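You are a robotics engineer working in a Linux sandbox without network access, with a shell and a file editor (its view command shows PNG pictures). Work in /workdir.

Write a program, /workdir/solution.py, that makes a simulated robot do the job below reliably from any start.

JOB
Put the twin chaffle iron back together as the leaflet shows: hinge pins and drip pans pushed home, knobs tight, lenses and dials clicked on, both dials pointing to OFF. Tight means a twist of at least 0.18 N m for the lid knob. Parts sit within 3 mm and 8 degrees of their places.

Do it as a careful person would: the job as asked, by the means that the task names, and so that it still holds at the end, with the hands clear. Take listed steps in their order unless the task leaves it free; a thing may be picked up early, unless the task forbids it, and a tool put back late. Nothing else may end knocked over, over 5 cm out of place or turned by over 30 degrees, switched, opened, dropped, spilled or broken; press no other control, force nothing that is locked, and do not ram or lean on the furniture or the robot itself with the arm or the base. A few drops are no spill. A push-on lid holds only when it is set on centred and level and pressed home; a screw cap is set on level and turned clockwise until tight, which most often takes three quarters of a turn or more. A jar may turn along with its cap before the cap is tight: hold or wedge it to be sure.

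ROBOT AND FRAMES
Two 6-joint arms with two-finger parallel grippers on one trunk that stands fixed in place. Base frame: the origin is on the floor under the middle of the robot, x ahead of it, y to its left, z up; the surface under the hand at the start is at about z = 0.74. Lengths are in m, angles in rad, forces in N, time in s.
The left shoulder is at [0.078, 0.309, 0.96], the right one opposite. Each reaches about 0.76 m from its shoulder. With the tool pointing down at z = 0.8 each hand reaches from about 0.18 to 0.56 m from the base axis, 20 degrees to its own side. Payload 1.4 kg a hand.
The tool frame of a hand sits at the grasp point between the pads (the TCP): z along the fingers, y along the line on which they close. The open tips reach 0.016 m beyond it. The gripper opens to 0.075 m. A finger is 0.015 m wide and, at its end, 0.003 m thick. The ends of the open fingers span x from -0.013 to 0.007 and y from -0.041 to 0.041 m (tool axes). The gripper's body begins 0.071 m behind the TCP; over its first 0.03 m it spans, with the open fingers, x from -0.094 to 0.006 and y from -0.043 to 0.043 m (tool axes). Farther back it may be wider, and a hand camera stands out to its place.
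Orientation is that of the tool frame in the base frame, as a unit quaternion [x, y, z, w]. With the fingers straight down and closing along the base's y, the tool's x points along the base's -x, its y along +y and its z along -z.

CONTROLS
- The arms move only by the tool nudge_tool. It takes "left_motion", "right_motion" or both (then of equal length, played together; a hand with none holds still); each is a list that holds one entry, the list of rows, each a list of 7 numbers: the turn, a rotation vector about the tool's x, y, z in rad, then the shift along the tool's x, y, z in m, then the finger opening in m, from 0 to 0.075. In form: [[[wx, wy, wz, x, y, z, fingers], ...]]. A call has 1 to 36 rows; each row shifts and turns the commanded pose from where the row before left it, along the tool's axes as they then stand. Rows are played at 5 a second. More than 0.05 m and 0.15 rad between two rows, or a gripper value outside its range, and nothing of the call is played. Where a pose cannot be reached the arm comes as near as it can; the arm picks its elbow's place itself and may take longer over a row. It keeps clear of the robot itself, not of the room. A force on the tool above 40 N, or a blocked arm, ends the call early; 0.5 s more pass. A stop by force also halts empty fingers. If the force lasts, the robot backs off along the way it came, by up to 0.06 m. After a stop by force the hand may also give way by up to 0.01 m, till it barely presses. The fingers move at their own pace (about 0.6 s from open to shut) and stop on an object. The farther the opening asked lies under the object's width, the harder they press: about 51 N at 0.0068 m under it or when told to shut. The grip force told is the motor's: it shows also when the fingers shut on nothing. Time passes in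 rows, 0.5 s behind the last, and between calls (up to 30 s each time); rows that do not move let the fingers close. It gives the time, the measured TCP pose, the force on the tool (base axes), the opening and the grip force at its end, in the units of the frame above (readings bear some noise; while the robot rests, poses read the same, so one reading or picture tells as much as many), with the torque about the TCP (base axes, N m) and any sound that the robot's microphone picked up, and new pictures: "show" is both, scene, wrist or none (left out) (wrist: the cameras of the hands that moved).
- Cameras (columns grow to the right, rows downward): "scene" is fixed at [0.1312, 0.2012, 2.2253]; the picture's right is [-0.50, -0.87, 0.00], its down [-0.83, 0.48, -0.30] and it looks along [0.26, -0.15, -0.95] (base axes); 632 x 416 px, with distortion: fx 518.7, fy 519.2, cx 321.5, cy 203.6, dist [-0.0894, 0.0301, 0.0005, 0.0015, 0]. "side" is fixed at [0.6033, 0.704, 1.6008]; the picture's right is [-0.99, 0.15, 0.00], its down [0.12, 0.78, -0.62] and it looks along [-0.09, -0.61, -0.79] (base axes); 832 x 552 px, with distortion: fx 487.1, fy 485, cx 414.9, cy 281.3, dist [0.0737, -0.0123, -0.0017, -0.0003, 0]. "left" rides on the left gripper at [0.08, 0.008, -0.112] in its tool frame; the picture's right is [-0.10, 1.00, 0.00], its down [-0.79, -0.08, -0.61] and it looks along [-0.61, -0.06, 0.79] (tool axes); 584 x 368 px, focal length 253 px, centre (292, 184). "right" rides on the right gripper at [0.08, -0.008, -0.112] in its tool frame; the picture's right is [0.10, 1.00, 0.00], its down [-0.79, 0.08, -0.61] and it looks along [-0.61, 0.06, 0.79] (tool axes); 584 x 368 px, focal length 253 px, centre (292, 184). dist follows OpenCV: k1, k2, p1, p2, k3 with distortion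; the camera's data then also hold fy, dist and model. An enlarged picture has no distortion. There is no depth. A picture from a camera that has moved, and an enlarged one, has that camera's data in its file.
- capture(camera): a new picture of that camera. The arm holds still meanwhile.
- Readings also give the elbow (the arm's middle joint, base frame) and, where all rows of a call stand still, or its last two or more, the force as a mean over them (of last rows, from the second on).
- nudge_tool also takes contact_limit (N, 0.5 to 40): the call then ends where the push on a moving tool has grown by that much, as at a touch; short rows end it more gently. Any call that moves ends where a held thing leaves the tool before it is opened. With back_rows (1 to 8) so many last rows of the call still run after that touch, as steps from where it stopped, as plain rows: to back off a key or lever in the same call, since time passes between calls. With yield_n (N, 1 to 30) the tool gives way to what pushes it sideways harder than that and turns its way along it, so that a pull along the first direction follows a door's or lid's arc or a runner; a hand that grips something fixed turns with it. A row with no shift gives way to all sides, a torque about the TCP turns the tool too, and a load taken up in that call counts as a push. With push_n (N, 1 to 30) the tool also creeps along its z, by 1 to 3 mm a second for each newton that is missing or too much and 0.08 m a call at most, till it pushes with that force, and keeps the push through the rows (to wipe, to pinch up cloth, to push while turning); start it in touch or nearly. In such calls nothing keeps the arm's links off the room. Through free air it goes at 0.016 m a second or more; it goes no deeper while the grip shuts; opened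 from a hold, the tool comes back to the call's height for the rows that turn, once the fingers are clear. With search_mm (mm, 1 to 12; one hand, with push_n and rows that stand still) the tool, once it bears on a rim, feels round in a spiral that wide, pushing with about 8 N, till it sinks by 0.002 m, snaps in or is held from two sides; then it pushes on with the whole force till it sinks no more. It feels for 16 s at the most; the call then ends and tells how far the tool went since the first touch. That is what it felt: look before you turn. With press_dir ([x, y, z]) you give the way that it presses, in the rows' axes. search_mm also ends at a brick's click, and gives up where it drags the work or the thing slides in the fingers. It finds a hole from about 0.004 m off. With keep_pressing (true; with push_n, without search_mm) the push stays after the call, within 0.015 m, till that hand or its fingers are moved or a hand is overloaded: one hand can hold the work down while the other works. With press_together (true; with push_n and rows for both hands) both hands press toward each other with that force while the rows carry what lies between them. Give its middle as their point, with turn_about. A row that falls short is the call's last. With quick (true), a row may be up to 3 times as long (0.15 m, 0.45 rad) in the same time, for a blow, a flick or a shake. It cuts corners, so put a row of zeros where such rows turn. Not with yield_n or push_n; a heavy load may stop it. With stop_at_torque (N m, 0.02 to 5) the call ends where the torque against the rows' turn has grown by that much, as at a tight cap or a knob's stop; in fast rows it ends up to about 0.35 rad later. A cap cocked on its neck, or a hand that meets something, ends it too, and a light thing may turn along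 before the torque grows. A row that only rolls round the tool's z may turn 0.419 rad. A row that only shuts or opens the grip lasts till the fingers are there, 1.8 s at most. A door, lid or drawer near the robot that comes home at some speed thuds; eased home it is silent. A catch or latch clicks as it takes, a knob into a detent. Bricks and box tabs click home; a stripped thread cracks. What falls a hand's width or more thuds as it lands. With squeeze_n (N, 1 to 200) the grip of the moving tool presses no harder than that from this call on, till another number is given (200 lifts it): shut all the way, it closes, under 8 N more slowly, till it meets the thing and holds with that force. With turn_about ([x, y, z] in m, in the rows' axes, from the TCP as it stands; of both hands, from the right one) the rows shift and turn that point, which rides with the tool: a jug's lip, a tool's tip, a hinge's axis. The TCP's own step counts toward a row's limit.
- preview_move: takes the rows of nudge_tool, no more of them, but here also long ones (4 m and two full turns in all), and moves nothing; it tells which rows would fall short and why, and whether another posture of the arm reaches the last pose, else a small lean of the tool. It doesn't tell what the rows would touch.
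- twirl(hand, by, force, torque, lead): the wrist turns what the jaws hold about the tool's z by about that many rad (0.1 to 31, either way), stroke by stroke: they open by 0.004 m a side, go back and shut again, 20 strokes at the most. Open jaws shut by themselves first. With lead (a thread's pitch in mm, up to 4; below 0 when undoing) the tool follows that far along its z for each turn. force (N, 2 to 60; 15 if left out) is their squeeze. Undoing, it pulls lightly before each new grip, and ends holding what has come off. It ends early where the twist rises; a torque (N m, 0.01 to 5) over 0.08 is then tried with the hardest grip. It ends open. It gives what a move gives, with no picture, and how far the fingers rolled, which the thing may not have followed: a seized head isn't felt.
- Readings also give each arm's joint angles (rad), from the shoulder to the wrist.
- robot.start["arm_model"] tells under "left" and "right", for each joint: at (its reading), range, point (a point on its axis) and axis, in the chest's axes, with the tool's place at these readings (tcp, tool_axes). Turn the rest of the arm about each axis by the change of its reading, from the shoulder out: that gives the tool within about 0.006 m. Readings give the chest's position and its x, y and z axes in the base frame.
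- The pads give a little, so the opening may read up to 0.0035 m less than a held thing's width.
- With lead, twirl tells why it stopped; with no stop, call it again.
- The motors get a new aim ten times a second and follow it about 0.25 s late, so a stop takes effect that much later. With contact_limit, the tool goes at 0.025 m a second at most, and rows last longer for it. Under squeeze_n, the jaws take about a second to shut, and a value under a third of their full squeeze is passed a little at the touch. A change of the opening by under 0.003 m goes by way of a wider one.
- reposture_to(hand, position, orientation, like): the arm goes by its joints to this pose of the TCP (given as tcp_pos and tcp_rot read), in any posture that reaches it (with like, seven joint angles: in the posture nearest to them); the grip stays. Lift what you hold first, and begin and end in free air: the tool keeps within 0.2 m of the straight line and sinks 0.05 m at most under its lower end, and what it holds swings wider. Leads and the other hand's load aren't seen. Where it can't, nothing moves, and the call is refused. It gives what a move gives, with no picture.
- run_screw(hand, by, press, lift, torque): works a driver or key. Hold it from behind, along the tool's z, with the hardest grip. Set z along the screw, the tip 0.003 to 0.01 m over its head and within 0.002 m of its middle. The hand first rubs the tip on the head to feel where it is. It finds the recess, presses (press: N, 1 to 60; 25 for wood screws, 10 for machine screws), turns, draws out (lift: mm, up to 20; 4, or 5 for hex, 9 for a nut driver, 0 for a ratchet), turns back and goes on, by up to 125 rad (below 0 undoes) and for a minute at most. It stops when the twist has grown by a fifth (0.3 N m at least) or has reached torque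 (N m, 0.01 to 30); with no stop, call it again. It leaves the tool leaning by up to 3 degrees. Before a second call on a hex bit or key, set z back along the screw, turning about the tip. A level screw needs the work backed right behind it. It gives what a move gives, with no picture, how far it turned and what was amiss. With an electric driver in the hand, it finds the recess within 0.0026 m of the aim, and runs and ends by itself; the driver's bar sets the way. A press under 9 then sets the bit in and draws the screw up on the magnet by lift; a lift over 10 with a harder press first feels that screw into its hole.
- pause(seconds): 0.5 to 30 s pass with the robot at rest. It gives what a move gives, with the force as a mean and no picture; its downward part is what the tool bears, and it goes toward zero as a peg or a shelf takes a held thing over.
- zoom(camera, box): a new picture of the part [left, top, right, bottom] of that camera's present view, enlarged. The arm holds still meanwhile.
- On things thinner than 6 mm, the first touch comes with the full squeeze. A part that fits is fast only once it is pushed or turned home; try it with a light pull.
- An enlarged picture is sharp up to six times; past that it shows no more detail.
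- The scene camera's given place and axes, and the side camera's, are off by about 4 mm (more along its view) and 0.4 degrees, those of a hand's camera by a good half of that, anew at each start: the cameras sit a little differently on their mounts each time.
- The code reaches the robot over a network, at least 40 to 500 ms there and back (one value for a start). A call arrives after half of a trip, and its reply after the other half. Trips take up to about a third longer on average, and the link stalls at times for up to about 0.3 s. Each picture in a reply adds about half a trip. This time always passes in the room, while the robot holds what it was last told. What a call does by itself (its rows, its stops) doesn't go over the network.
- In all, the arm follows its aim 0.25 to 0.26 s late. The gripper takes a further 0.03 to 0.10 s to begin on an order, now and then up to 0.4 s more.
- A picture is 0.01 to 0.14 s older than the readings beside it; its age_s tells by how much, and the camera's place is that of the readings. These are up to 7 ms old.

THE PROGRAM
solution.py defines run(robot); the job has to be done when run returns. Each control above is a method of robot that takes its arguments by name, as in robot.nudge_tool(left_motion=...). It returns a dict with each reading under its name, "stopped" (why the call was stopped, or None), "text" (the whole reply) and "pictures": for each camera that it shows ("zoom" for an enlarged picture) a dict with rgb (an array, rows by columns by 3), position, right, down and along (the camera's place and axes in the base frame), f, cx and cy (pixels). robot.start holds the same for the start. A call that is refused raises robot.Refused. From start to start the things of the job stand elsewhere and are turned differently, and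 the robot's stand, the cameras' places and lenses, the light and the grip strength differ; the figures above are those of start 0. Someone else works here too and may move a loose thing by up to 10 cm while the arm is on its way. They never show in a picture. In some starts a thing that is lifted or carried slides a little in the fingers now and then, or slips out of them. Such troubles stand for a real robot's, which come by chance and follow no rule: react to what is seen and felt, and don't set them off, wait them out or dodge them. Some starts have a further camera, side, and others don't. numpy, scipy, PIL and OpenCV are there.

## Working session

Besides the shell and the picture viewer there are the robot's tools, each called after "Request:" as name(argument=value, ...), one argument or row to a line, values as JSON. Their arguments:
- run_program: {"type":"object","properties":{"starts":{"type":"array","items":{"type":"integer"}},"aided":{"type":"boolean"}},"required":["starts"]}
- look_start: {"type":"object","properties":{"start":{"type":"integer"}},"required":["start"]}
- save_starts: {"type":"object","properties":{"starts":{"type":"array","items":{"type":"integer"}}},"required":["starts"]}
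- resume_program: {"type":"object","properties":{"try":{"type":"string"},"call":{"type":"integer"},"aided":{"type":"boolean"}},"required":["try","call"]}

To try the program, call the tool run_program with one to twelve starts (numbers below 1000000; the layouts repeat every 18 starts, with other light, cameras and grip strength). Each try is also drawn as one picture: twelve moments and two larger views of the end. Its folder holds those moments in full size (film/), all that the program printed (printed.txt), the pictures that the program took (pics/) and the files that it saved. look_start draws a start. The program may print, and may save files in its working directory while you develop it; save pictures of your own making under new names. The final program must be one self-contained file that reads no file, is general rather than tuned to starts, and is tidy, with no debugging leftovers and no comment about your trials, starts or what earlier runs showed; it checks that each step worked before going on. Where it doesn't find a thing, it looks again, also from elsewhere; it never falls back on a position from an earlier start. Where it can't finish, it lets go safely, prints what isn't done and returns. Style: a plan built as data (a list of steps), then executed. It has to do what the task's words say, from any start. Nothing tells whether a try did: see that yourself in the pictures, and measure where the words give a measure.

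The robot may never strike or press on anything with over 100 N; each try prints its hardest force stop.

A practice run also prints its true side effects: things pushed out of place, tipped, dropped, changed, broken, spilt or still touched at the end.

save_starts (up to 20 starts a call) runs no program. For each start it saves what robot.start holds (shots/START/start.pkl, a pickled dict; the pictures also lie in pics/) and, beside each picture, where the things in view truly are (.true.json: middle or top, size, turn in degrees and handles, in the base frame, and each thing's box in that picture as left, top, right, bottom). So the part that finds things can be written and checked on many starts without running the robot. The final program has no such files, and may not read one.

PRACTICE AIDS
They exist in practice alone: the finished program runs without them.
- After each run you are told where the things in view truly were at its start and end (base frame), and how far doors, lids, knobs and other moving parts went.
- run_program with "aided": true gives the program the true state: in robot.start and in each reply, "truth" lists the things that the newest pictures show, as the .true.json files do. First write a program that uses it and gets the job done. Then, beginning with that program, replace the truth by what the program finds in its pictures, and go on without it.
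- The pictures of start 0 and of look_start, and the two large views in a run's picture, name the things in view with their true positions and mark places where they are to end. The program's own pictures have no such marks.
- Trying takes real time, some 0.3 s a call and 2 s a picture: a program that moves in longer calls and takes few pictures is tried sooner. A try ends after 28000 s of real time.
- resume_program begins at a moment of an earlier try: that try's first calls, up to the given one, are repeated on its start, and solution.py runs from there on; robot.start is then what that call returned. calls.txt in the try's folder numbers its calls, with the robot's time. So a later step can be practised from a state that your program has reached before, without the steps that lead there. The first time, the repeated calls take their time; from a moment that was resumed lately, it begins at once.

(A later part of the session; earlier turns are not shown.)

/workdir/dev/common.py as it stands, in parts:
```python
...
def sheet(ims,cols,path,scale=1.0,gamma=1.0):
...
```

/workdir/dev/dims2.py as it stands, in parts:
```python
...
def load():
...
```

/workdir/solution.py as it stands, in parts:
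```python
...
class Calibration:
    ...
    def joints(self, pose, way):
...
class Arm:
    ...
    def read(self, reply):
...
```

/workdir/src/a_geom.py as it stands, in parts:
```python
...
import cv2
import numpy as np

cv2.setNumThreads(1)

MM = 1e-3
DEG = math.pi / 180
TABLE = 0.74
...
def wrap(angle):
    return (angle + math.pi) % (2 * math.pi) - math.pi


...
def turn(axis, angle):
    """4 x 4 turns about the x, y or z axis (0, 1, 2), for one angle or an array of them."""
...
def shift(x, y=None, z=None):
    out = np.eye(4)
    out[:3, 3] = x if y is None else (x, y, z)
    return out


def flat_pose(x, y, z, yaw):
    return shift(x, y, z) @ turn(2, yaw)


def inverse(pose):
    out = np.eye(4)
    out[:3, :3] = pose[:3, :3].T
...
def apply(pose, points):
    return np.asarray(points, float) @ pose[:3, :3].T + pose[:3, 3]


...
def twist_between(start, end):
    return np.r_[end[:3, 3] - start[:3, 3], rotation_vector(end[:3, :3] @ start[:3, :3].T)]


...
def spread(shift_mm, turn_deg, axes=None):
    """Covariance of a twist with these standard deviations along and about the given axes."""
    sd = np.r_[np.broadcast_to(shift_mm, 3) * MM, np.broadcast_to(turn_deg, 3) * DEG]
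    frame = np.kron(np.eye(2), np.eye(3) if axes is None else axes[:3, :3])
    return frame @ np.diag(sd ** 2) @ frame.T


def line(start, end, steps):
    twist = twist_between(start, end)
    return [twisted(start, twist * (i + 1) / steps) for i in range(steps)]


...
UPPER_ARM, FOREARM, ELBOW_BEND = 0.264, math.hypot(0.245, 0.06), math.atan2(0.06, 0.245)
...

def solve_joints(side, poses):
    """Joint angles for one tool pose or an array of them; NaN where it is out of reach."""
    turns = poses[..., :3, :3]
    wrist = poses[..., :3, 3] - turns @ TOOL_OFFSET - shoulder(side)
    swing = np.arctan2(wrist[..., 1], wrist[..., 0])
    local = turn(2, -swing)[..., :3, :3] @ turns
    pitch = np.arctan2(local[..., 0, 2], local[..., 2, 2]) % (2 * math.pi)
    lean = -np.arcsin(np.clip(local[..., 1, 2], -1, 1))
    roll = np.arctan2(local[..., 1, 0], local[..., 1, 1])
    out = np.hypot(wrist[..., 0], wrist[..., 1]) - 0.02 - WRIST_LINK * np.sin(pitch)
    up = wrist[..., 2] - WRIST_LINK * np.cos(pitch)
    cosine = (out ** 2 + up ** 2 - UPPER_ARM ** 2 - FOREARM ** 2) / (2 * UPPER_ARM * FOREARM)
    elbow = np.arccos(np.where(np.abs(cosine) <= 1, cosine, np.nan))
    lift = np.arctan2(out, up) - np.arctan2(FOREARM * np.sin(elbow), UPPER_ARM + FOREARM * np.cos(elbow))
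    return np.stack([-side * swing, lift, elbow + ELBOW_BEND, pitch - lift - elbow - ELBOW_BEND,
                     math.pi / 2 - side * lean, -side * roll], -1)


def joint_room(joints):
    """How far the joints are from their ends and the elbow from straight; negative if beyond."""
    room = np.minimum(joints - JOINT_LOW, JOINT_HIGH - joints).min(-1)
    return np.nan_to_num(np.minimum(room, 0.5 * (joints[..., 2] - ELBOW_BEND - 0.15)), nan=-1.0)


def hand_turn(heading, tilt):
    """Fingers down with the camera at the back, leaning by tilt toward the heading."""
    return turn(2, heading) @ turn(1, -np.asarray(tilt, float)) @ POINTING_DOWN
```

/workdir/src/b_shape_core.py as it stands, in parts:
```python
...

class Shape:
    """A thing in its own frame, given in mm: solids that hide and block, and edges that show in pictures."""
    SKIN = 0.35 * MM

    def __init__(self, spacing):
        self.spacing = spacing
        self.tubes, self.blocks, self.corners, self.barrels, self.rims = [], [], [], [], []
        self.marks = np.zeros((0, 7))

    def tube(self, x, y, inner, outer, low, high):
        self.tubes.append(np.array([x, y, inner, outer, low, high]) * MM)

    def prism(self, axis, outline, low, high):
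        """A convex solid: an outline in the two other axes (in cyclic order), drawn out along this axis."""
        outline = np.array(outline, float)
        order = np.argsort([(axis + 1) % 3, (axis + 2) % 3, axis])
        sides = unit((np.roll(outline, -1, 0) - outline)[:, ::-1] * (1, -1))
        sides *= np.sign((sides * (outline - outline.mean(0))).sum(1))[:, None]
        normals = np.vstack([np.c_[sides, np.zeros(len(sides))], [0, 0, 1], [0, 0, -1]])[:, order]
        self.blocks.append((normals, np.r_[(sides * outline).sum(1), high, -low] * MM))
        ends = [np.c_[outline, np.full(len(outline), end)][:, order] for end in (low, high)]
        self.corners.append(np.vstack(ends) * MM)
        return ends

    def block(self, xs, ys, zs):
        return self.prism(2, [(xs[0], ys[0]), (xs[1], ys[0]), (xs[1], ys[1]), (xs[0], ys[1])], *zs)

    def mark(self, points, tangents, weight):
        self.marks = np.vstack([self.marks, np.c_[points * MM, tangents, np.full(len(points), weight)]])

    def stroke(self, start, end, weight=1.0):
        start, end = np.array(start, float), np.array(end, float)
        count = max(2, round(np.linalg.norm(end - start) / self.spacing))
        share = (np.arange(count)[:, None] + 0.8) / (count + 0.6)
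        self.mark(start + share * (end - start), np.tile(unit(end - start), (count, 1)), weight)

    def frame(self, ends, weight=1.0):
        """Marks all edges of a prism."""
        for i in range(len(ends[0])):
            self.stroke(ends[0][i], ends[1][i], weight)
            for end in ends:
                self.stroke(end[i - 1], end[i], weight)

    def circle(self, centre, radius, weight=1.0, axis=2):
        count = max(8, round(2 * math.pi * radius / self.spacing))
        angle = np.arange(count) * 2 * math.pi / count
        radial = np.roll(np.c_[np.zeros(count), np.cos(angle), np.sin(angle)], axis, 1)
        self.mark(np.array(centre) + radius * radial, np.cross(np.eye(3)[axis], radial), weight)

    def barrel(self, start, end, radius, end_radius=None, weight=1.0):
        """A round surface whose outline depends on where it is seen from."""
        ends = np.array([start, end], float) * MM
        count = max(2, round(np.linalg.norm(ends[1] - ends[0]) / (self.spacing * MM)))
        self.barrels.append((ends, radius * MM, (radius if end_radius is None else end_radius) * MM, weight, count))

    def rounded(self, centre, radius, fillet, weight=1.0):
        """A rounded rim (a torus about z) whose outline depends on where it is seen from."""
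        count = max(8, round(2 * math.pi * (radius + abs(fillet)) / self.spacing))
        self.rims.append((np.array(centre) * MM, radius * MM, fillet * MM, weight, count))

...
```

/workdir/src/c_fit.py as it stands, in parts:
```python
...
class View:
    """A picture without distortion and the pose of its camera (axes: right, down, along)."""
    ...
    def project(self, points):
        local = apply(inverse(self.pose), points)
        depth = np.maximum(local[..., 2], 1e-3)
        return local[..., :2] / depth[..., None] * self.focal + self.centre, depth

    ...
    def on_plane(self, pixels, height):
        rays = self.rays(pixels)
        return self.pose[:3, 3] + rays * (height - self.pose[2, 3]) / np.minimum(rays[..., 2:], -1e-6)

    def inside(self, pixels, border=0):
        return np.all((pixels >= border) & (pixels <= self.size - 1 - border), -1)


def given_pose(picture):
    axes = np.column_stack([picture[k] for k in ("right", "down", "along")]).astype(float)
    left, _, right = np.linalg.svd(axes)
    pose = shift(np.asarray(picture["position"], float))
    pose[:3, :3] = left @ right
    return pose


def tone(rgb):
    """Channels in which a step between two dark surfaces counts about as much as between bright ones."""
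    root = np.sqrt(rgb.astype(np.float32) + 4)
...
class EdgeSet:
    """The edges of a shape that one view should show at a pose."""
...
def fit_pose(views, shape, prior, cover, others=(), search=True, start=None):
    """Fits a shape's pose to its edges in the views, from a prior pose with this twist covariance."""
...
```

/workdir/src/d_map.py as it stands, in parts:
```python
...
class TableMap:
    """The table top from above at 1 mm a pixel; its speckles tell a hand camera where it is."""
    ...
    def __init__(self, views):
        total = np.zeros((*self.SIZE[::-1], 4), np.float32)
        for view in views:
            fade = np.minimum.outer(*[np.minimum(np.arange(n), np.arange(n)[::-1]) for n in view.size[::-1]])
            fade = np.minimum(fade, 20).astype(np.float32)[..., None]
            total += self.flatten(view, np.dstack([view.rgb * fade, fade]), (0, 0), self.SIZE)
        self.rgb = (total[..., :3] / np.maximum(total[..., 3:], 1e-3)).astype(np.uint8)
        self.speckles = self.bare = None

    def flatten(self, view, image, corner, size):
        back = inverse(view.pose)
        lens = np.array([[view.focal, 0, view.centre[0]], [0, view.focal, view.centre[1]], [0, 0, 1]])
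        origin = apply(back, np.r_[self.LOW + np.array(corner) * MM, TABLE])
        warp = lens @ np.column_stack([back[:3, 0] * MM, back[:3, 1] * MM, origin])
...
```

View /tmp/a.png

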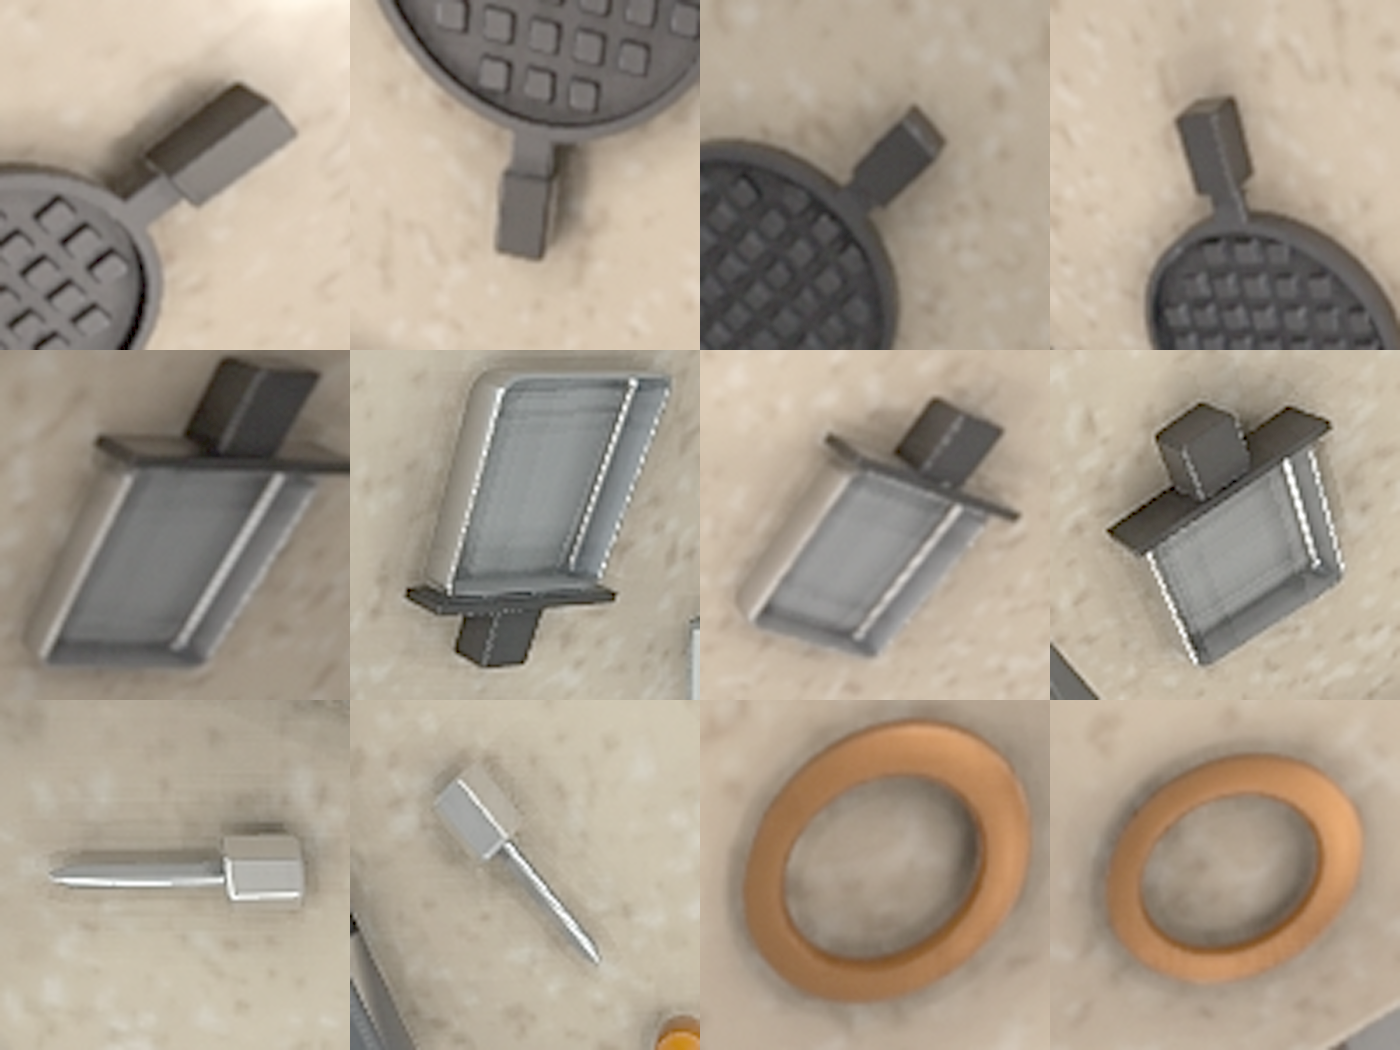

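```bash
cd /workdir; cp -r src /tmp/src_old; python - <<'E'
import re
p='src/a_geom.py'; s=open(p).read()
s=s.replace("import numpy as np\n","import numpy as np\nfrom scipy.spatial import ConvexHull\n")
s=s.replace('''def flat_pose(x, y, z, yaw):
    return shift(x, y, z) @ turn(2, yaw)
''','''def flat_pose(x, y, z, yaw):
    """An upright pose, or an array of them."""
    out = turn(2, yaw + 0 * (x + y + z))
    out[..., 0, 3], out[..., 1, 3], out[..., 2, 3] = x, y, z
    return out
''')
s=s.replace('''    return np.asarray(points, float) @ pose[:3, :3].T + pose[:3, 3]
''','''    """Points moved by one pose, or a row of points for each of an array of poses."""
    if pose.ndim == 2:
        return np.asarray(points, float) @ pose[:3, :3].T + pose[:3, 3]
    return points @ pose[..., :3, :3].swapaxes(-1, -2) + pose[..., None, :3, 3]
''')
s=s.replace('''def solve_joints(side, poses):
    """Joint angles for one tool pose or an array of them; NaN where it is out of reach."""''','''def solve_joints(side, poses):
    """Joint angles for one tool pose or an array of them; the arm is stretched toward what is out of reach."""''')
s=s.replace('''    elbow = np.arccos(np.where(np.abs(cosine) <= 1, cosine, np.nan))
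''','''    elbow = np.arccos(np.clip(cosine, -1, math.cos(0.12)))
''')
s=s.replace('''    return np.nan_to_num(np.minimum(room, 0.5 * (joints[..., 2] - ELBOW_BEND - 0.15)), nan=-1.0)''','''    return np.minimum(room, 0.5 * (joints[..., 2] - ELBOW_BEND - 0.15))''')
open(p,'w').write(s)

p='src/b_shape_core.py'; s=open(p).read()
a=s.index('    def tube('); b=s.index('    def mark(')
s=s[:a]+'''    def tube(self, x, y, inner, outer, low, high):
        self.tubes.append(np.array([x, y, inner, outer, low, high]) * MM)
        self.corners.append(np.vstack([around(outer, z, 16, x, y) for z in (low, high)]) * MM)

    def solid(self, corners):
        """The convex body with these corners."""
        self.corners.append(np.reshape(corners, (-1, 3)) * MM)
        faces = np.unique(ConvexHull(self.corners[-1]).equations.round(7), axis=0)
        self.blocks.append((faces[:, :3], -faces[:, 3]))
        return np.array(corners, float)

    def block(self, xs, ys, zs):
        return self.solid([[(xs[i], ys[j], z) for i, j in ((0, 0), (1, 0), (1, 1), (0, 1))] for z in zs])

    def paint(self, colour, points):
        self.spots[colour] = np.vstack([self.spots.get(colour, np.zeros((0, 3))), np.reshape(points, (-1, 3)) * MM])

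'''+s[b:]
s=s.replace('''class Shape:
    """A thing in its own frame, given in mm: solids that hide and block, and edges that show in pictures."""''','''def around(radius, z, count, x=0.0, y=0.0):
    angle = (np.arange(count) + 0.5) * 2 * math.pi / count
    return np.c_[x + radius * np.cos(angle), y + radius * np.sin(angle), np.full(count, z)]


def mesh(*axes):
    return np.stack(np.meshgrid(*axes, indexing="ij"), -1).reshape(-1, len(axes)).astype(float)


class Shape:
    """A thing in its own frame, given in mm: solids that hide and block, edges and coloured spots that show."""''')
s=s.replace("        self.marks = np.zeros((0, 7))\n","        self.marks, self.spots = np.zeros((0, 7)), {}\n")
s+='''
    def distance(self, points):
        """How far the points lie outside the solids, or a little less."""
        best = np.full(len(points), np.inf)
        for normals, limits in self.blocks:
            best = np.minimum(best, (points @ normals.T - limits).max(1))
        for x, y, inner, outer, low, high in self.tubes:
            radius = np.hypot(points[:, 0] - x, points[:, 1] - y)
            aside = np.maximum(radius - outer, inner - radius if inner else -1)
            above = np.maximum(points[:, 2] - high, low - points[:, 2])
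            best = np.minimum(best, np.where((aside > 0) & (above > 0), np.hypot(aside, above), np.maximum(aside, above)))
        return best
'''
open(p,'w').write(s)

p='src/c_fit.py'; s=open(p).read()
s=s.replace('''        return np.all((pixels >= border) & (pixels <= self.size - 1 - border), -1)
''','''        return np.all((pixels >= border) & (pixels <= self.size - 1 - border), -1)

    def covered(self, solids, margin=0):
        """A mask of the pixels that these shapes, each with its pose, cover."""
        mask = np.zeros(self.size[::-1], np.uint8)
        for shape, pose in solids:
            for corners in shape.corners:
                pixels, depth = self.project(apply(pose, corners))
                if depth.max() > 0.01:
                    hull = cv2.convexHull(np.clip(pixels, -2e4, 2e4).astype(np.int32))
                    cv2.fillConvexPoly(mask, hull, 255)
        return cv2.dilate(mask, np.ones((2 * margin + 1,) * 2, np.uint8))
''')
open(p,'w').write(s)
E
cat > src/f_parts.py <<'E'


# ---------------------------------------------------------------- the iron, its parts and the hand

WELL, HINGE, POSTS = (74, 14), (90, 72), (28, 120, -82)


def base_shape():
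    shape = Shape(4)
    shape.block((-148, 148), (-106, 106), (0, 34))
    shape.paint("white", np.vstack([around(9, 42, 4, side * WELL[0], WELL[1]) for side in (1, -1)]))
    shape.paint("slate", np.vstack([mesh(np.linspace(-140, 140, 9), (-98, 98), [34]), mesh((-140, 140), (-60, -30, 60), [34])]))
    shape.paint("", np.vstack([mesh(np.linspace(-140, 140, 6), (-118, 118), [17]), mesh((-160, 160), (-90, -30, 30, 90), [17])]))
    for side in (1, -1):
        x, y = side * WELL[0], WELL[1]
        shape.barrel((-144, side * 104.2, 31.8), (144, side * 104.2, 31.8), 2)
        shape.barrel((side * 146.2, -102, 31.8), (side * 146.2, 102, 31.8), 2)
        shape.tube(x, y, 53, 60, 34, 50)
        shape.tube(x, y, 0, 19, 34, 42)
        for radius, z in ((60, 50), (55.4, 50), (53, 47.3), (19, 34), (19, 41), (17.5, 42)):
            shape.circle((x, y, z), radius)
        for hand in (1, -1):
            shape.frame(shape.block((x + 11 * hand, x + 19 * hand), (78, 102), (34, 82)))
            shape.frame(shape.solid([[(x + hand * u, end, z) for u, z in ((9, 34), (9, 47.5), (11.5, 50), (13, 50), (13, 34))]
                                     for end in (-66, -50)]))
            shape.stroke((x + 30 * hand, -106, 10), (x + 30 * hand, -106, 28))
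            for face in (11, 19):
                shape.circle((x + face * hand, *HINGE), 3.4, axis=0)
        shape.stroke((x - 30, -106, 28), (x + 30, -106, 28))
        for post in POSTS[:2]:
            shape.tube(side * post, POSTS[2], 0, 3, 34, 43)
            shape.barrel((side * post, POSTS[2], 34), (side * post, POSTS[2], 41), 3)
    return shape


def ring_shape():
    shape = Shape(2)
    shape.tube(0, 0, 20, 29, 0, 8)
    for radius, z in ((29, 0), (28.8, 7.2), (20, 9), (20, 0)):
        shape.circle((0, 0, z), radius)
    shape.paint("copper", around(24.5, 9, 16))
    shape.paint("", np.vstack([around(35, 4, 10), around(10, 4, 6)]))
    return shape


def lower_shape():
    shape = Shape(2.5)
    shape.tube(0, 0, 0, 52, 0, 9)
    shape.tube(0, 0, 48.5, 52, 0, 12)
    for radius, z in ((52, 12), (48.5, 12), (52, 0)):
        shape.circle((0, 0, z), radius)
    shape.frame(shape.block((-8, 8), (-88, -62), (1, 17)))
    shape.frame(shape.block((-6, 6), (-62, -51), (3, 12)))
    shape.paint("black", np.vstack([around(3, 9, 4), around(47, 11, 12), mesh((-4, 4), (-84, -79, -74, -67), [13])]))
    shape.paint("", np.vstack([around(59, 6, 10), mesh((-16, 16), (-80, -68), [8])]))
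    return shape


def upper_shape():
    shape = Shape(2.5)
    for inner, outer, low, high in ((0, 52, 0, 8), (41, 45, 8, 20), (0, 11, 8, 20), (0, 3, 20, 48)):
        shape.tube(0, 0, inner, outer, low, high)
    for radius, z, weight in ((52, 0, 1), (52, 8, 1), (41, 20, 1), (45, 20, 1), (41, 8, 0.5), (45, 8, 0.5), (11, 20, 1),
                              (11, 8, 1), (3, 20, 1), (2.2, 48, 1)):
        shape.circle((0, 0, z), radius, weight)
    shape.barrel((0, 0, 8), (0, 0, 20), 11)
    shape.barrel((0, 0, 21), (0, 0, 46), 3)
    shape.frame(shape.block((-10, 10), (51, 72), (2, 6)))
    shape.paint("black", np.vstack([around(25, 8, 4), around(47, 8, 12), mesh((-6, 0, 6), (61, 68), [6])]))
    shape.paint("", np.vstack([around(59, 6, 10), mesh((-16, 16), [66], [4]), mesh((-4, 4), (78, 83), [4])]))
    return shape


def lid_shape(colour):
    shape = Shape(2.5)
    for outer, high in ((59, 14), (56, 18), (52, 21), (17, 30.5)):
        shape.tube(0, 0, 0, outer, 0, high)
    shape.rounded((0, 0, 12.7), 52, 7)
    for radius, z in ((59, 0), (17, 20), (16.2, 30.5), (3.8, 30.5)):
        shape.circle((0, 0, z), radius)
    for radius in (27.4, 29.6, 35.4, 37.6, 43.4, 45.6):
        shape.circle((0, 0, 20.7), radius, 0.4)
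    shape.barrel((0, 0, 20), (0, 0, 29.5), 17)
    shape.frame(shape.block((-10, 10), (57, 86), (0, 18)))
    shape.paint(colour, np.vstack([around(52, 20, 12), around(23, 20, 4)]))
    shape.paint("black", mesh((-6, 0, 6), (70, 76, 82), [15]))
    shape.paint("", np.vstack([around(67, 8, 10), mesh((-19, 19), [78], [9])]))
    return shape


def pin_shape():
    shape = Shape(1.5)
    hexagon = around(8 / math.cos(30 * DEG), 0, 6)
    shape.frame(shape.solid([np.c_[np.full(6, x), hexagon[:, 1], 8 + hexagon[:, 0]] for x in (-31, -13)]))
    shape.solid([np.c_[np.full(6, x), 0.3 * hexagon[:, 1], 8 + 0.3 * hexagon[:, 0]] for x in (-13, 29)])
    shape.barrel((-12, 0, 8), (24, 0, 8), 3)
    shape.barrel((25, 0, 8), (31, 0, 8), 3, 1)
    shape.stroke((31, -1, 8), (31, 1, 8), 2)
    shape.paint("steel", np.vstack([mesh((-22, -27, -17), (0, -4, 4), [13]), mesh(np.linspace(-7, 24, 9), [0], [9])]))
    shape.paint("", np.vstack([mesh((-3, 10, 23), (-9, 9), [8]), mesh([-22], (-16, 16), [8]), mesh((-39, 37), (-2, 2), [8])]))
    return shape


def pan_shape():
    shape = Shape(2.5)
    shape.frame(shape.block((-33, 33), (-22, -18), (0, 20)))
    shape.frame(shape.block((-9, 9), (-42, -22), (1, 17)))
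    shape.block((-28, 28), (-18, 42), (0, 2))
    for wall in (((-28, -26.5), (-18, 42)), ((26.5, 28), (-18, 42)), ((-28, 28), (40.5, 42)), ((-28, 28), (-18, -16.5))):
        shape.block(*wall, (0, 15.5))
    for z in (1, 15.5):
        shape.stroke((-24, 42, z), (24, 42, z))
        for x in (-28, 28):
            shape.stroke((x, -14, z), (x, 38, z))
    shape.paint("steel", mesh((0, -21, 21), (12, -6, 35), [8]))
    shape.paint("black", np.vstack([mesh((-4, 4), (-38, -32, -26), [12]), mesh((-29, -17, 17, 29), [-20], [12])]))
    shape.paint("", np.vstack([mesh((-35, 35), (0, 18, 36), [8]), mesh((-18, 0, 18), [49], [8]), mesh((-20, 20), [-35], [8])]))
    return shape


def can_shape(radius, height, colour):
    shape = Shape(1.2)
    shape.tube(0, 0, 0, radius, 0, height)
    shape.circle((0, 0, 0), radius)
    shape.circle((0, 0, height), radius - 0.3)
    shape.barrel((0, 0, 0), (0, 0, height), radius)
    shape.paint(colour, np.vstack([around(0.2 * radius, height, 2), around(0.7 * radius, height, 10)]))
    shape.paint("", around(radius + 6, height / 2, 10))
    return shape


def leaflet_shape(width):
    shape = Shape(10)
    shape.solid([[(x, y, z) for x, z in ((-2, 0), (157, 253), (175, 253), (175, 0))] for y in (-width / 2 - 3, width / 2 + 3)])
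    return shape


FINGER = ((16, -7, 6, 3.0), (-11, -29.8, 6, 7.6), (-48, -63, 6.5, 22.7), (-71, -84, 6.5, 24.0))


def hand_shape(opening):
    """The fingers (given as cuts across them: z, least and most x, thickness) and the gripper's body."""
    shape = Shape(1.5)
    shape.block((-94, 10), (-62, 62), (-101, -62))
    for side in (1, -1):
        cuts = np.array([[(x, side * (opening / MM / 2 + y), z) for x, y in ((least, 0), (least, 3), (most, thick), (most, 0))]
                         for z, least, most, thick in FINGER])
        shape.solid(cuts[:2])
        shape.solid(cuts[1:])
        for run in (((5.8, 3.1, 15), (6, 7.6, -11), (6.45, 22.65, -48)), ((6, 0.6, 16), (6, 2.2, 16)),
                    ((5, 0, 16), (-7, -0.1, 16), (-37.4, 1.2, -20), (-66.7, 3.6, -52))):
            run = (np.array(run) + (0, opening / MM / 2, 0)) * (1, side, 1)
            for start, end in zip(run, run[1:]):
                shape.stroke(start, end)
    return shape


def hand_balls(opening):
    """Centres and radii of balls that fill the hand, its camera and the wrist, with more margin farther back."""
    balls = [(x, y, -86, 19) for x in (-80, -56, -32, -8) for y in (-32, 0, 32)]
    balls += [(-44, 0, z, 40) for z in (-125, -165, -205)] + [(80, 0, -112, 24), (20, 0, -110, 14), (45, 0, -110, 14)]
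    z, least, most, thick = np.array(FINGER)[::-1].T
    for at in (14.4, 10.5, 6, 0.5, -6, -14, -24, -37, -54):
        radius = np.interp(at, z, thick) / 2
        xs = np.linspace(np.interp(at, z, least) + radius, np.interp(at, z, most) - radius, 5 if at > -20 else 4)
        balls += [(x, side * (opening / MM / 2 + radius), at, radius + 0.03 * (14.4 - at)) for x in xs for side in (1, -1)]
    return np.array(balls) * MM


@dataclass
class Grips:
    """Tool poses in a part's frame, with the width that each grips and a cost for being less sure."""
    poses: np.ndarray
    widths: np.ndarray
    costs: np.ndarray


def grips(*families):
    """Each family: the point (mm) that the fingertips reach down to, width (mm), headings, lean, cost."""
    rows = []
    for point, width, headings, lean, cost in families:
        for heading, tilt in mesh(headings, np.arange(-15, 56, 5)):
            tip = np.array([np.clip(tilt / 6.5 - 1, -4, 5), 0, 16]) * MM
            pose = shift(np.array(point) * MM) @ turn(0, lean * DEG) @ hand_turn(heading * DEG, tilt * DEG) @ shift(-tip)
            rows.append((pose, width * MM, cost + ((tilt - 15) / 40) ** 2))
    return Grips(*map(np.array, zip(*rows)))


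@dataclass(eq=False)
class Kind:
    """A sort of part. The repeat is the turn after which it looks the same; 0 if it is round."""
    name: str
    shape: Shape
    repeat: float = 0.0
    grips: Grips = None


ANY, ALONG, ACROSS = np.arange(0, 360, 10), (90, 270), (0, 180)
BASE = Kind("base", base_shape(), 2 * math.pi)
RING = Kind("heating ring", ring_shape(), 0, grips(((0, 0, 2.6), 58, ANY, 0, 0)))
LOWER = Kind("lower plate", lower_shape(), 2 * math.pi,
             grips(((0, -77, 9.8), 16, ALONG, 0, 0), ((0, -75, 5), 16, ALONG, 0, 0), ((0, -75, 13.8), 26, ACROSS, 0, 4)))
UPPER = Kind("upper plate", upper_shape(), 2 * math.pi, grips(((0, 0, 11), 22, ANY, 0, 0)))
TEAL, YELLOW = (Kind(colour + " lid", lid_shape(colour), 2 * math.pi, grips(((0, 0, 23.5), 34, ANY, 0, 0)))
                for colour in ("teal", "yellow"))
PIN = Kind("hinge pin", pin_shape(), 2 * math.pi,
           grips(((-23, 0, 3.5), 18, ACROSS, 0, 0.5), *(((-23, side, 6.3), 16, ACROSS, 30 * side, 0) for side in (1, -1))))
PAN = Kind("drip pan", pan_shape(), 2 * math.pi,
           grips(((0, -33, 5), 18, ALONG, 0, 0), ((0, -29.2, 6), 25.5, ACROSS, 0, 1), ((0, 0, 4), 56, ALONG, 0, 1)))
KNOB = Kind("lid knob", can_shape(15, 20, "black"), 0, grips(((0, 0, 6), 30, ANY, 0, 0)))
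DIAL = Kind("heat dial", can_shape(15, 17.5, "white"), 2 * math.pi, grips(((0, 0, 5), 30, ANY, 0, 0)))
LENS = Kind("lamp lens", can_shape(8, 13.6, "amber"), 0, grips(((0, 0, 4), 16, ANY, 0, 0)))
E
cat > src/g_find.py <<'E'


# ---------------------------------------------------------------- finding things by colour and outline

class Colours:
    """For each pixel of a view, the odds that it shows each paint, judged against the table's colour."""
    PAINTS = {"table": ((0, 0, -0.12), (0.045, 0.055, 0.3)), "black": ((-0.1, -0.18, -1.2), (0.13, 0.15, 0.38)),
              "steel": ((-0.115, -0.175, -0.2), (0.05, 0.06, 0.35)), "white": ((-0.1, -0.115, 0.27), (0.05, 0.06, 0.22)),
              "copper": ((0.43, 0.5, -0.65), (0.17, 0.17, 0.4)), "amber": ((0.6, 1.1, -0.55), (0.2, 0.35, 0.35)),
              "teal": ((-0.95, -0.15, -0.5), (0.3, 0.12, 0.4)), "yellow": ((0.1, 1.0, -0.3), (0.11, 0.35, 0.4))}
    KIN = {"slate": ("black", "steel"), "white": ("white", "steel"), "steel": ("steel", "white"), "": ("table",)}

    def __init__(self, view, reference):
        self.view = view
        small = self.features(cv2.resize(view.rgb, tuple(view.size // 2), interpolation=cv2.INTER_AREA)) - reference
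        odds = {name: np.exp(-0.5 * (((small - np.float32(mean)) / np.float32(sd)) ** 2).sum(2)) * (0.01 / np.prod(sd)) ** 0.3
                for name, (mean, sd) in self.PAINTS.items()}
        total = sum(odds.values()) + 0.002
        odds = {name: (value / total).astype(np.float32) for name, value in odds.items()}
        self.odds = {**odds, **{name: sum(odds[k] for k in kin) for name, kin in self.KIN.items()}}

    @staticmethod
    def features(rgb):
        mix = np.array([[1, -1, 0], [0, 1, -1], [1 / 3, 1 / 3, 1 / 3]], np.float32)
        return cv2.transform(np.log(rgb.astype(np.float32) + 4), mix)

    def rule_out(self, mask):
        """Nothing more is to be found in these pixels, and a thing may lie next to them."""
        mask = cv2.resize(mask, tuple(self.view.size // 2), interpolation=cv2.INTER_NEAREST) > 0
        for name, odds in self.odds.items():
            odds[mask] = 0.0 if name else 0.7

    def at(self, colour, points):
        pixels = (self.view.project(points)[0] / 2 - 0.25).astype(np.float32)
        return cv2.remap(self.odds[colour], pixels, None, cv2.INTER_LINEAR)

    def rate(self, shape, poses):
        """How well a shape's spots and its surroundings agree with the picture, at each of the poses."""
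        odds = {colour: self.at(colour, apply(poses, points)) for colour, points in shape.spots.items()}
        return np.hstack([v for colour, v in odds.items() if colour]).mean(1) * (0.3 + 0.7 * odds[""].mean(1))

    def best_place(self, kind, height):
        """The upright pose at this height where the kind's spots agree best, and how well."""
        random = np.random.default_rng(0)
        colour, spots = next(iter(kind.shape.spots.items()))
        seeds = np.argwhere(cv2.blur(self.odds[colour], (3, 3)) > 0.5)[:, ::-1]
        if not len(seeds):
            return np.eye(4), 0.0
        seeds = self.view.on_plane(seeds[random.integers(len(seeds), size=9000)] * 2 + 0.5, height + spots[0, 2])
        yaws = random.uniform(-math.pi, math.pi, len(seeds))
        draws = np.c_[seeds[:, :2] - apply(turn(2, yaws), spots[:1])[:, 0, :2], yaws]
        scatter = np.array([3 * MM, 3 * MM, 10 * DEG])
        for keep in (240, 120, 60, 30, 15, 8, 1):
            scores = self.rate(kind.shape, flat_pose(draws[:, 0], draws[:, 1], height, draws[:, 2]))
            best, scatter = draws[np.argsort(-scores)[:keep]], 0.8 * scatter
            draws = np.vstack([best, np.resize(best, (1500, 3)) + scatter * random.normal(size=(1500, 3))])
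        return flat_pose(best[0, 0], best[0, 1], height, best[0, 2]), scores.max()

    def largest(self, colour):
        """The outline, on the table, of the largest patch of this paint."""
        mask = cv2.morphologyEx((cv2.blur(self.odds[colour], (3, 3)) > 0.5).astype(np.uint8), cv2.MORPH_OPEN, np.ones((3, 3)))
        outlines = cv2.findContours(mask, cv2.RETR_EXTERNAL, cv2.CHAIN_APPROX_SIMPLE)[0]
        if not outlines:
            return np.zeros((0, 2))
        return self.view.on_plane(cv2.convexHull(max(outlines, key=cv2.contourArea))[:, 0] * 2 + 0.5, TABLE)[:, :2]


def pointing(views, pose):
    """A dial's pose turned so that its y axis runs along the red pointer; None if that does not show."""
    angles = np.arange(0, 360, 2) * DEG
    strokes = apply(pose @ turn(2, angles), mesh([0], np.linspace(5, 12, 8), [17.7]) * MM)
    redness = 0
    for view in views:
        pixels = view.project(strokes)[0]
        if view.inside(pixels).all():
            red = Colours.features(cv2.remap(view.rgb, pixels.astype(np.float32), None, cv2.INTER_LINEAR))[..., 0].mean(1)
            redness = redness + red - np.median(red)
    if np.max(redness) < 0.07:
        return None
    weight = np.maximum(redness - 0.5 * redness.max(), 0) * (np.abs(wrap(angles - angles[redness.argmax()])) < 30 * DEG)
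    return pose @ turn(2, np.angle(weight @ np.exp(1j * angles)))
E
python - <<'E'
p='/workdir/src/d_map.py'; s=open(p).read()
s=s.replace('''        self.speckles = self.bare = None
''','''        self.speckles = self.bare = None
        eye = views[0].pose[:3, 3]
        row, column = (eye[:2] - self.LOW) / MM + 0.5
        self.view = View({"rgb": self.rgb.swapaxes(0, 1), "f": (eye[2] - TABLE) / MM, "cx": column, "cy": row,
                          "position": eye, "right": (0, 1, 0), "down": (1, 0, 0), "along": (0, 0, -1)})
''')
open(p,'w').write(s)
E
cat > dev/sh0.py <<'E'
import sys,glob,os
os.environ['OMP_NUM_THREADS']='1'; os.environ['OPENBLAS_NUM_THREADS']='1'
exec(compile(''.join(open(f).read() for f in sorted(glob.glob('/workdir/src/[a-y]_*.py'))),'/workdir/solution.py','exec'))
import pickle,time
from PIL import Image
np.set_printoptions(precision=3,suppress=True,linewidth=170)
exec(open('/workdir/dev/tools.py').read())
E
cat > dev/tools.py <<'E'
KINDS={'twin chaffle iron base':BASE,'heating ring':RING,'lower waffle plate':LOWER,'upper waffle plate':UPPER,'teal iron lid':TEAL,'yellow iron lid':YELLOW,'hinge pin':PIN,'drip pan':PAN,'lid knob':KNOB,'heat dial':DIAL,'lamp lens':LENS}
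OFF={LOWER:18,UPPER:-10,TEAL:-13.5,YELLOW:-13.5}
def tpose(t):
    return flat_pose(t['centre'][0],t['centre'][1],t['centre'][2]-t['size'][2]/2 if abs(t['centre'][2]-t['size'][2]/2-0.74)>0.002 else 0.74,t['yaw']*DEG)@shift(0,OFF.get(KINDS[t['name']],0)*MM,0)
def overlay(view,items,scale=1,gamma=0.55,crop=None,others=()):
    im=(255*(view.rgb/255.)**gamma).astype(np.uint8)
    if scale!=1: im=cv2.resize(im,None,fx=scale,fy=scale,interpolation=cv2.INTER_CUBIC)
    allp=[]
    for sh,po in items:
        e=EdgeSet(view,sh,po,[i for i in items if i[1] is not po]+list(others))
        for p,a in zip(e.pixels,e.along):
            p=(p+0.5)*scale-0.5; allp.append(p)
            cv2.line(im,tuple(np.round((p-a*1.0)*16).astype(int)),tuple(np.round((p+a*1.0)*16).astype(int)),(255,0,0),1,cv2.LINE_AA,4)
    if crop and allp:
        c=(np.min(allp,0)+np.max(allp,0))/2; h=crop//2
        x=int(np.clip(c[0]-h,0,max(0,im.shape[1]-crop))); y=int(np.clip(c[1]-h,0,max(0,im.shape[0]-crop))); im=im[y:y+crop,x:x+crop]
    return im
E
cat > dev/f1.py <<'E'
from sh0 import *
from common import sheet
ims=[]
for s in map(int,sys.argv[1:]):
    D=pickle.load(open(f'../runs/007_start{s}/S.pkl','rb')); t0=time.time()
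    M=TableMap([View(p) for p in D['mosaic']]); v=M.view
    ref=np.median(Colours.features(v.rgb[200:600:4,300:1300:4]).reshape(-1,3),0)
    C=Colours(v,ref)
    top=C.largest('table')
    m=np.full(v.size[::-1],255,np.uint8); cv2.fillConvexPoly(m,v.project(np.c_[top,np.full(len(top),TABLE)])[0].astype(np.int32),0)
    C.rule_out(m)
    paper=C.largest('white'); a,b=(paper[np.argmax(paper@(-1,0.5*g))] for g in (1,-1))
    leaf=(leaflet_shape(np.linalg.norm(a-b)/MM),flat_pose(*(a+b)/2,TABLE,math.atan2(*(b-a)*(1,-1))))
    print(s,'table',top.min(0),top.max(0),'leaf',a,b,np.linalg.norm(a-b))
    C.rule_out(v.covered([leaf],4))
    items=[];out=[]
    for k in [BASE,TEAL,YELLOW]+[k for k in (LOWER,UPPER,RING,PAN,KNOB,DIAL,LENS,PIN) for _ in range(2)]:
        p,sc=C.best_place(k,TABLE)
        f=fit_pose([v],k.shape,p,spread((3,3,0.1),(0.05,0.05,6 if k is not BASE else 2)),items)
        p=f.pose
        if k is DIAL: p=pointing([v],p)
        items.append((k.shape,p)); C.rule_out(v.covered(items[-1:],2))
        T=[tpose(t) for t in D['truth'] if KINDS[t['name']] is k]
        e=min([twist_between(t,p) for t in T],key=lambda e:np.linalg.norm(e[:3])) if T else np.ones(6)
        out.append(f"{k.name.split()[-1][:4]} {sc:.2f}/{f.seen:.2f}"+(f" ({e[0]*1e3:.0f},{e[1]*1e3:.0f},{e[5]/DEG if k.repeat else 0:.0f})" if np.linalg.norm(e[:3])<0.03 else ' ?'))
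    print('; '.join(out))
    print('  extra',' '.join(f'{k.name.split()[-1][:4]} {C.best_place(k,TABLE)[1]:.2f}' for k in (TEAL,YELLOW,LOWER,RING,PAN,KNOB,DIAL,LENS,PIN)),round(time.time()-t0,1))
    ims.append(overlay(v,items,gamma=0.8)[100:760,150:1420])
sheet(ims[:2],1,'/tmp/a.png')
E
cd dev; python f1.py 18 19 20 21 22 23 24 25 26
```

```text
18 table [ 0.242 -0.647] [0.947 0.585] leaf [0.75  0.126] [ 0.75  -0.295] 0.42199999999999993
base 0.94/0.57 (-1,-8,-0); lid 0.92/0.76 (1,-5,0); lid 0.81/0.68 (-4,-13,-0); plat 0.89/0.74 (0,-7,-0); plat 0.79/0.70 (-3,-10,0); plat 0.65/0.68 (-0,-5,-0); plat 0.47/0.60 (-5,-11,153); ring 0.86/0.48 (-4,-8,0); ring 0.85/0.51 (-2,-5,0); pan 0.93/0.76 (1,-7,-1); pan 0.88/0.62 (-1,-11,-0); knob 0.93/0.57 (-1,-5,0); knob 0.83/0.65 ?; dial 0.96/0.65 (-3,-7,-2); dial 0.94/0.68 ?; lens 0.63/0.65 (-2,-6,0); lens 0.58/0.70 ?; pin 0.92/0.62 (-1,-6,-1); pin 0.90/0.61 (-0,-8,-1)
  extra lid 0.00 lid 0.11 plat 0.34 ring 0.23 pan 0.29 knob 0.48 dial 0.50 lens 0.50 pin 0.69 6.3
19 table [ 0.305 -0.671] [0.959 0.528] leaf [0.778 0.187] [ 0.798 -0.23 ] 0.41648049174000945
base 0.95/0.62 (8,0,-0); lid 0.92/0.68 (11,1,-1); lid 0.89/0.67 (5,0,-0); plat 0.93/0.73 (6,0,-1); plat 0.92/0.68 (9,1,0); plat 0.92/0.69 (10,2,-0); plat 0.91/0.66 (5,2,-0); ring 0.90/0.66 (8,2,0); ring 0.90/0.63 (10,3,0); pan 0.90/0.51 (6,-0,-1); pan 0.88/0.51 (11,-1,-0); knob 0.98/0.53 ?; knob 0.97/0.58 (9,1,0); dial 0.97/0.64 ?; dial 0.93/0.69 (7,2,-1); lens 0.74/0.69 ?; lens 0.67/0.57 (8,2,0); pin 0.97/0.51 (6,0,0); pin 0.95/0.44 (11,1,-1)
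  extra lid 0.00 lid 0.00 plat 0.00 ring 0.00 pan 0.19 knob 0.00 dial 0.36 lens 0.00 pin 0.40 5.4
20 table [ 0.24  -0.678] [0.939 0.518] leaf [0.727 0.142] [ 0.73  -0.276] 0.41801913831785265
base 0.94/0.65 (-7,-8,-0); lid 0.93/0.65 (-4,-9,-1); lid 0.86/0.67 (-11,-7,-0); plat 0.92/0.65 (-5,-7,-0); plat 0.90/0.66 (-9,-6,-0); plat 0.91/0.65 (-3,-8,0); plat 0.88/0.68 (-10,-6,-0); ring 0.88/0.66 (-4,-7,0); ring 0.88/0.71 (-6,-7,0); pan 0.94/0.58 (-10,-8,-0); pan 0.91/0.54 (-6,-10,-1); knob 0.98/0.66 (-5,-7,0); knob 0.96/0.56 ?; dial 0.96/0.61 (-8,-5,3); dial 0.94/0.68 ?; lens 0.75/0.57 (-5,-6,0); lens 0.74/0.58 ?; pin 0.97/0.48 (-6,-10,-0); pin 0.96/0.50 (-10,-9,-0)
  extra lid 0.00 lid 0.00 plat 0.08 ring 0.00 pan 0.19 knob 0.13 dial 0.30 lens 0.00 pin 0.47 5.5
21 table [ 0.251 -0.578] [0.952 0.63 ] leaf [0.758 0.262] [ 0.756 -0.162] 0.42400471695489417
base 0.90/0.51 (4,-2,-1); lid 0.88/0.59 (6,1,-1); lid 0.90/0.66 (3,-5,0); plat 0.92/0.71 (2,-3,-0); plat 0.92/0.68 (4,1,-1); plat 0.93/0.72 (0,-5,-0); plat 0.87/0.69 (3,2,0); ring 0.90/0.58 (2,-0,0); ring 0.90/0.64 (0,-3,0); pan 0.95/0.69 (4,-3,0); pan 0.90/0.57 (6,-0,-1); knob 0.97/0.59 (3,-1,0); knob 0.95/0.59 ?; dial 0.95/0.68 (1,-2,-2); dial 0.89/0.70 ?; lens 0.71/0.64 ?; lens 0.66/0.66 (2,0,0); pin 0.86/0.61 (1,-5,0); pin 0.81/0.49 (5,0,-0)
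  extra lid 0.00 lid 0.00 plat 0.19 ring 0.00 pan 0.21 knob 0.26 dial 0.38 lens 0.00 pin 0.45 5.3
22 table [ 0.241 -0.628] [0.943 0.589] leaf [0.752 0.194] [ 0.751 -0.222] 0.4160048076645269
base 0.95/0.67 (-5,-6,-1); lid 0.93/0.73 (-2,-7,-0); lid 0.89/0.65 (-8,-6,0); plat 0.92/0.69 (-6,-6,-1); plat 0.91/0.69 (-3,-6,0); plat 0.92/0.67 (-7,-4,-0); plat 0.90/0.67 (-2,-6,-1); ring 0.88/0.68 (-4,-6,0); ring 0.88/0.65 (-5,-5,0); pan 0.94/0.67 (-3,-7,0); pan 0.94/0.56 (-6,-6,-0); knob 0.98/0.63 ?; knob 0.97/0.59 (-6,-5,0); dial 0.97/0.69 (-3,-5,-1); dial 0.97/0.64 ?; lens 0.81/0.64 ?; lens 0.80/0.66 (-4,-5,0); pin 0.97/0.54 (-3,-6,-2); pin 0.90/0.49 (-5,-5,-0)
  extra lid 0.00 lid 0.00 plat 0.00 ring 0.32 pan 0.23 knob 0.00 dial 0.51 lens 0.73 pin 0.47 5.4
23 table [ 0.237 -0.574] [0.934 0.622] leaf [0.736 0.246] [ 0.74 -0.17] 0.41601923032475313
base 0.94/0.59 (-11,-6,0); lid 0.91/0.61 (-13,-9,-1); lid 0.90/0.62 (-11,-5,-0); plat 0.91/0.53 (-12,-9,0); plat 0.92/0.68 (-10,-6,-0); plat 0.93/0.68 (-9,-6,0); plat 0.91/0.56 (-12,-10,-0); ring 0.89/0.67 (-10,-7,0); ring 0.87/0.62 (-9,-6,0); pan 0.94/0.59 (-10,-6,-1); pan 0.88/0.55 (-13,-8,0); knob 0.98/0.58 (-11,-7,0); knob 0.97/0.62 ?; dial 0.98/0.60 (-10,-7,1); dial 0.96/0.64 ?; lens 0.81/0.63 (-11,-8,0); lens 0.76/0.59 ?; pin 0.96/0.47 (-10,-8,-1); pin 0.93/0.53 (-11,-5,-3)
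  extra lid 0.00 lid 0.00 plat 0.14 ring 0.17 pan 0.17 knob 0.36 dial 0.34 lens 0.00 pin 0.40 5.9
24 table [ 0.195 -0.692] [0.893 0.534] leaf [0.687 0.128] [ 0.705 -0.286] 0.41439111959596825
base 0.97/0.63 (-4,-3,-0); lid 0.93/0.67 (-5,-5,0); lid 0.90/0.66 (-3,-2,-0); plat 0.92/0.65 (-4,-4,0); plat 0.92/0.72 (-3,-4,-1); plat 0.87/0.64 (-5,-5,0); plat 0.85/0.70 (-2,-5,0); ring 0.88/0.65 (-5,-4,0); ring 0.88/0.65 (-3,-4,0); pan 0.93/0.56 (-5,-4,1); pan 0.91/0.59 (-3,-2,-0); knob 0.97/0.64 (-3,-4,0); knob 0.96/0.62 ?; dial 0.98/0.69 ?; dial 0.94/0.80 (-3,-4,1); lens 0.68/0.60 (-2,-4,0); lens 0.55/0.31 ?; pin 0.97/0.45 (-9,-5,5); pin 0.90/0.42 (-1,-6,5)
  extra lid 0.00 lid 0.00 plat 0.16 ring 0.32 pan 0.24 knob 0.28 dial 0.48 lens 0.54 pin 0.48 5.9
25 table [ 0.255 -0.754] [0.953 0.47 ] leaf [0.749 0.032] [ 0.758 -0.386] 0.41811960011460836
base 0.95/0.62 (5,-11,0); lid 0.92/0.73 (5,-11,-0); lid 0.90/0.65 (4,-13,-0); plat 0.92/0.74 (5,-12,0); plat 0.91/0.72 (5,-10,0); plat 0.92/0.69 (5,-11,0); plat 0.89/0.74 (4,-12,-1); ring 0.87/0.61 (4,-11,0); ring 0.85/0.63 (4,-10,0); pan 0.94/0.65 (6,-13,-1); pan 0.92/0.47 (6,-12,1); knob 0.96/0.74 (4,-11,0); knob 0.96/0.64 ?; dial 0.97/0.65 (5,-11,0); dial 0.97/0.84 ?; lens 0.80/0.67 ?; lens 0.73/0.58 (5,-10,0); pin 0.96/0.37 (4,-10,-2); pin 0.92/0.50 (7,-10,1)
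  extra lid 0.00 lid 0.00 plat 0.13 ring 0.33 pan 0.16 knob 0.26 dial 0.34 lens 0.49 pin 0.36 4.0
26 table [ 0.143 -0.72 ] [0.841 0.483] leaf [0.643 0.104] [ 0.653 -0.314] 0.41811960011460836
base 0.94/0.65 (-7,1,0); lid 0.92/0.65 (-8,3,0); lid 0.89/0.59 (-5,2,0); plat 0.91/0.68 (-7,1,0); plat 0.89/0.76 (-6,1,0); plat 0.89/0.66 (-9,1,0); plat 0.78/0.68 (-5,-0,-0); ring 0.62/0.64 (-6,-1,0); ring 0.60/0.54 (-7,2,0); pan 0.94/0.60 (-5,2,1); pan 0.89/0.64 (-7,1,-0); knob 0.97/0.63 ?; knob 0.80/0.61 (-9,1,0); dial 0.97/0.71 ?; dial 0.71/0.69 (-7,1,2); lens 0.57/0.69 ?; lens 0.31/0.64 (-7,1,0); pin 0.95/0.54 (-7,0,2); pin 0.91/0.57 (-4,1,-1)
  extra lid 0.00 lid 0.00 plat 0.35 ring 0.00 pan 0.44 knob 0.75 dial 0.32 lens 0.00 pin 0.53 3.8
```

```bash
cd /workdir/dev; python f1.py 18 26 >/dev/null
```

```text
(no output)
```

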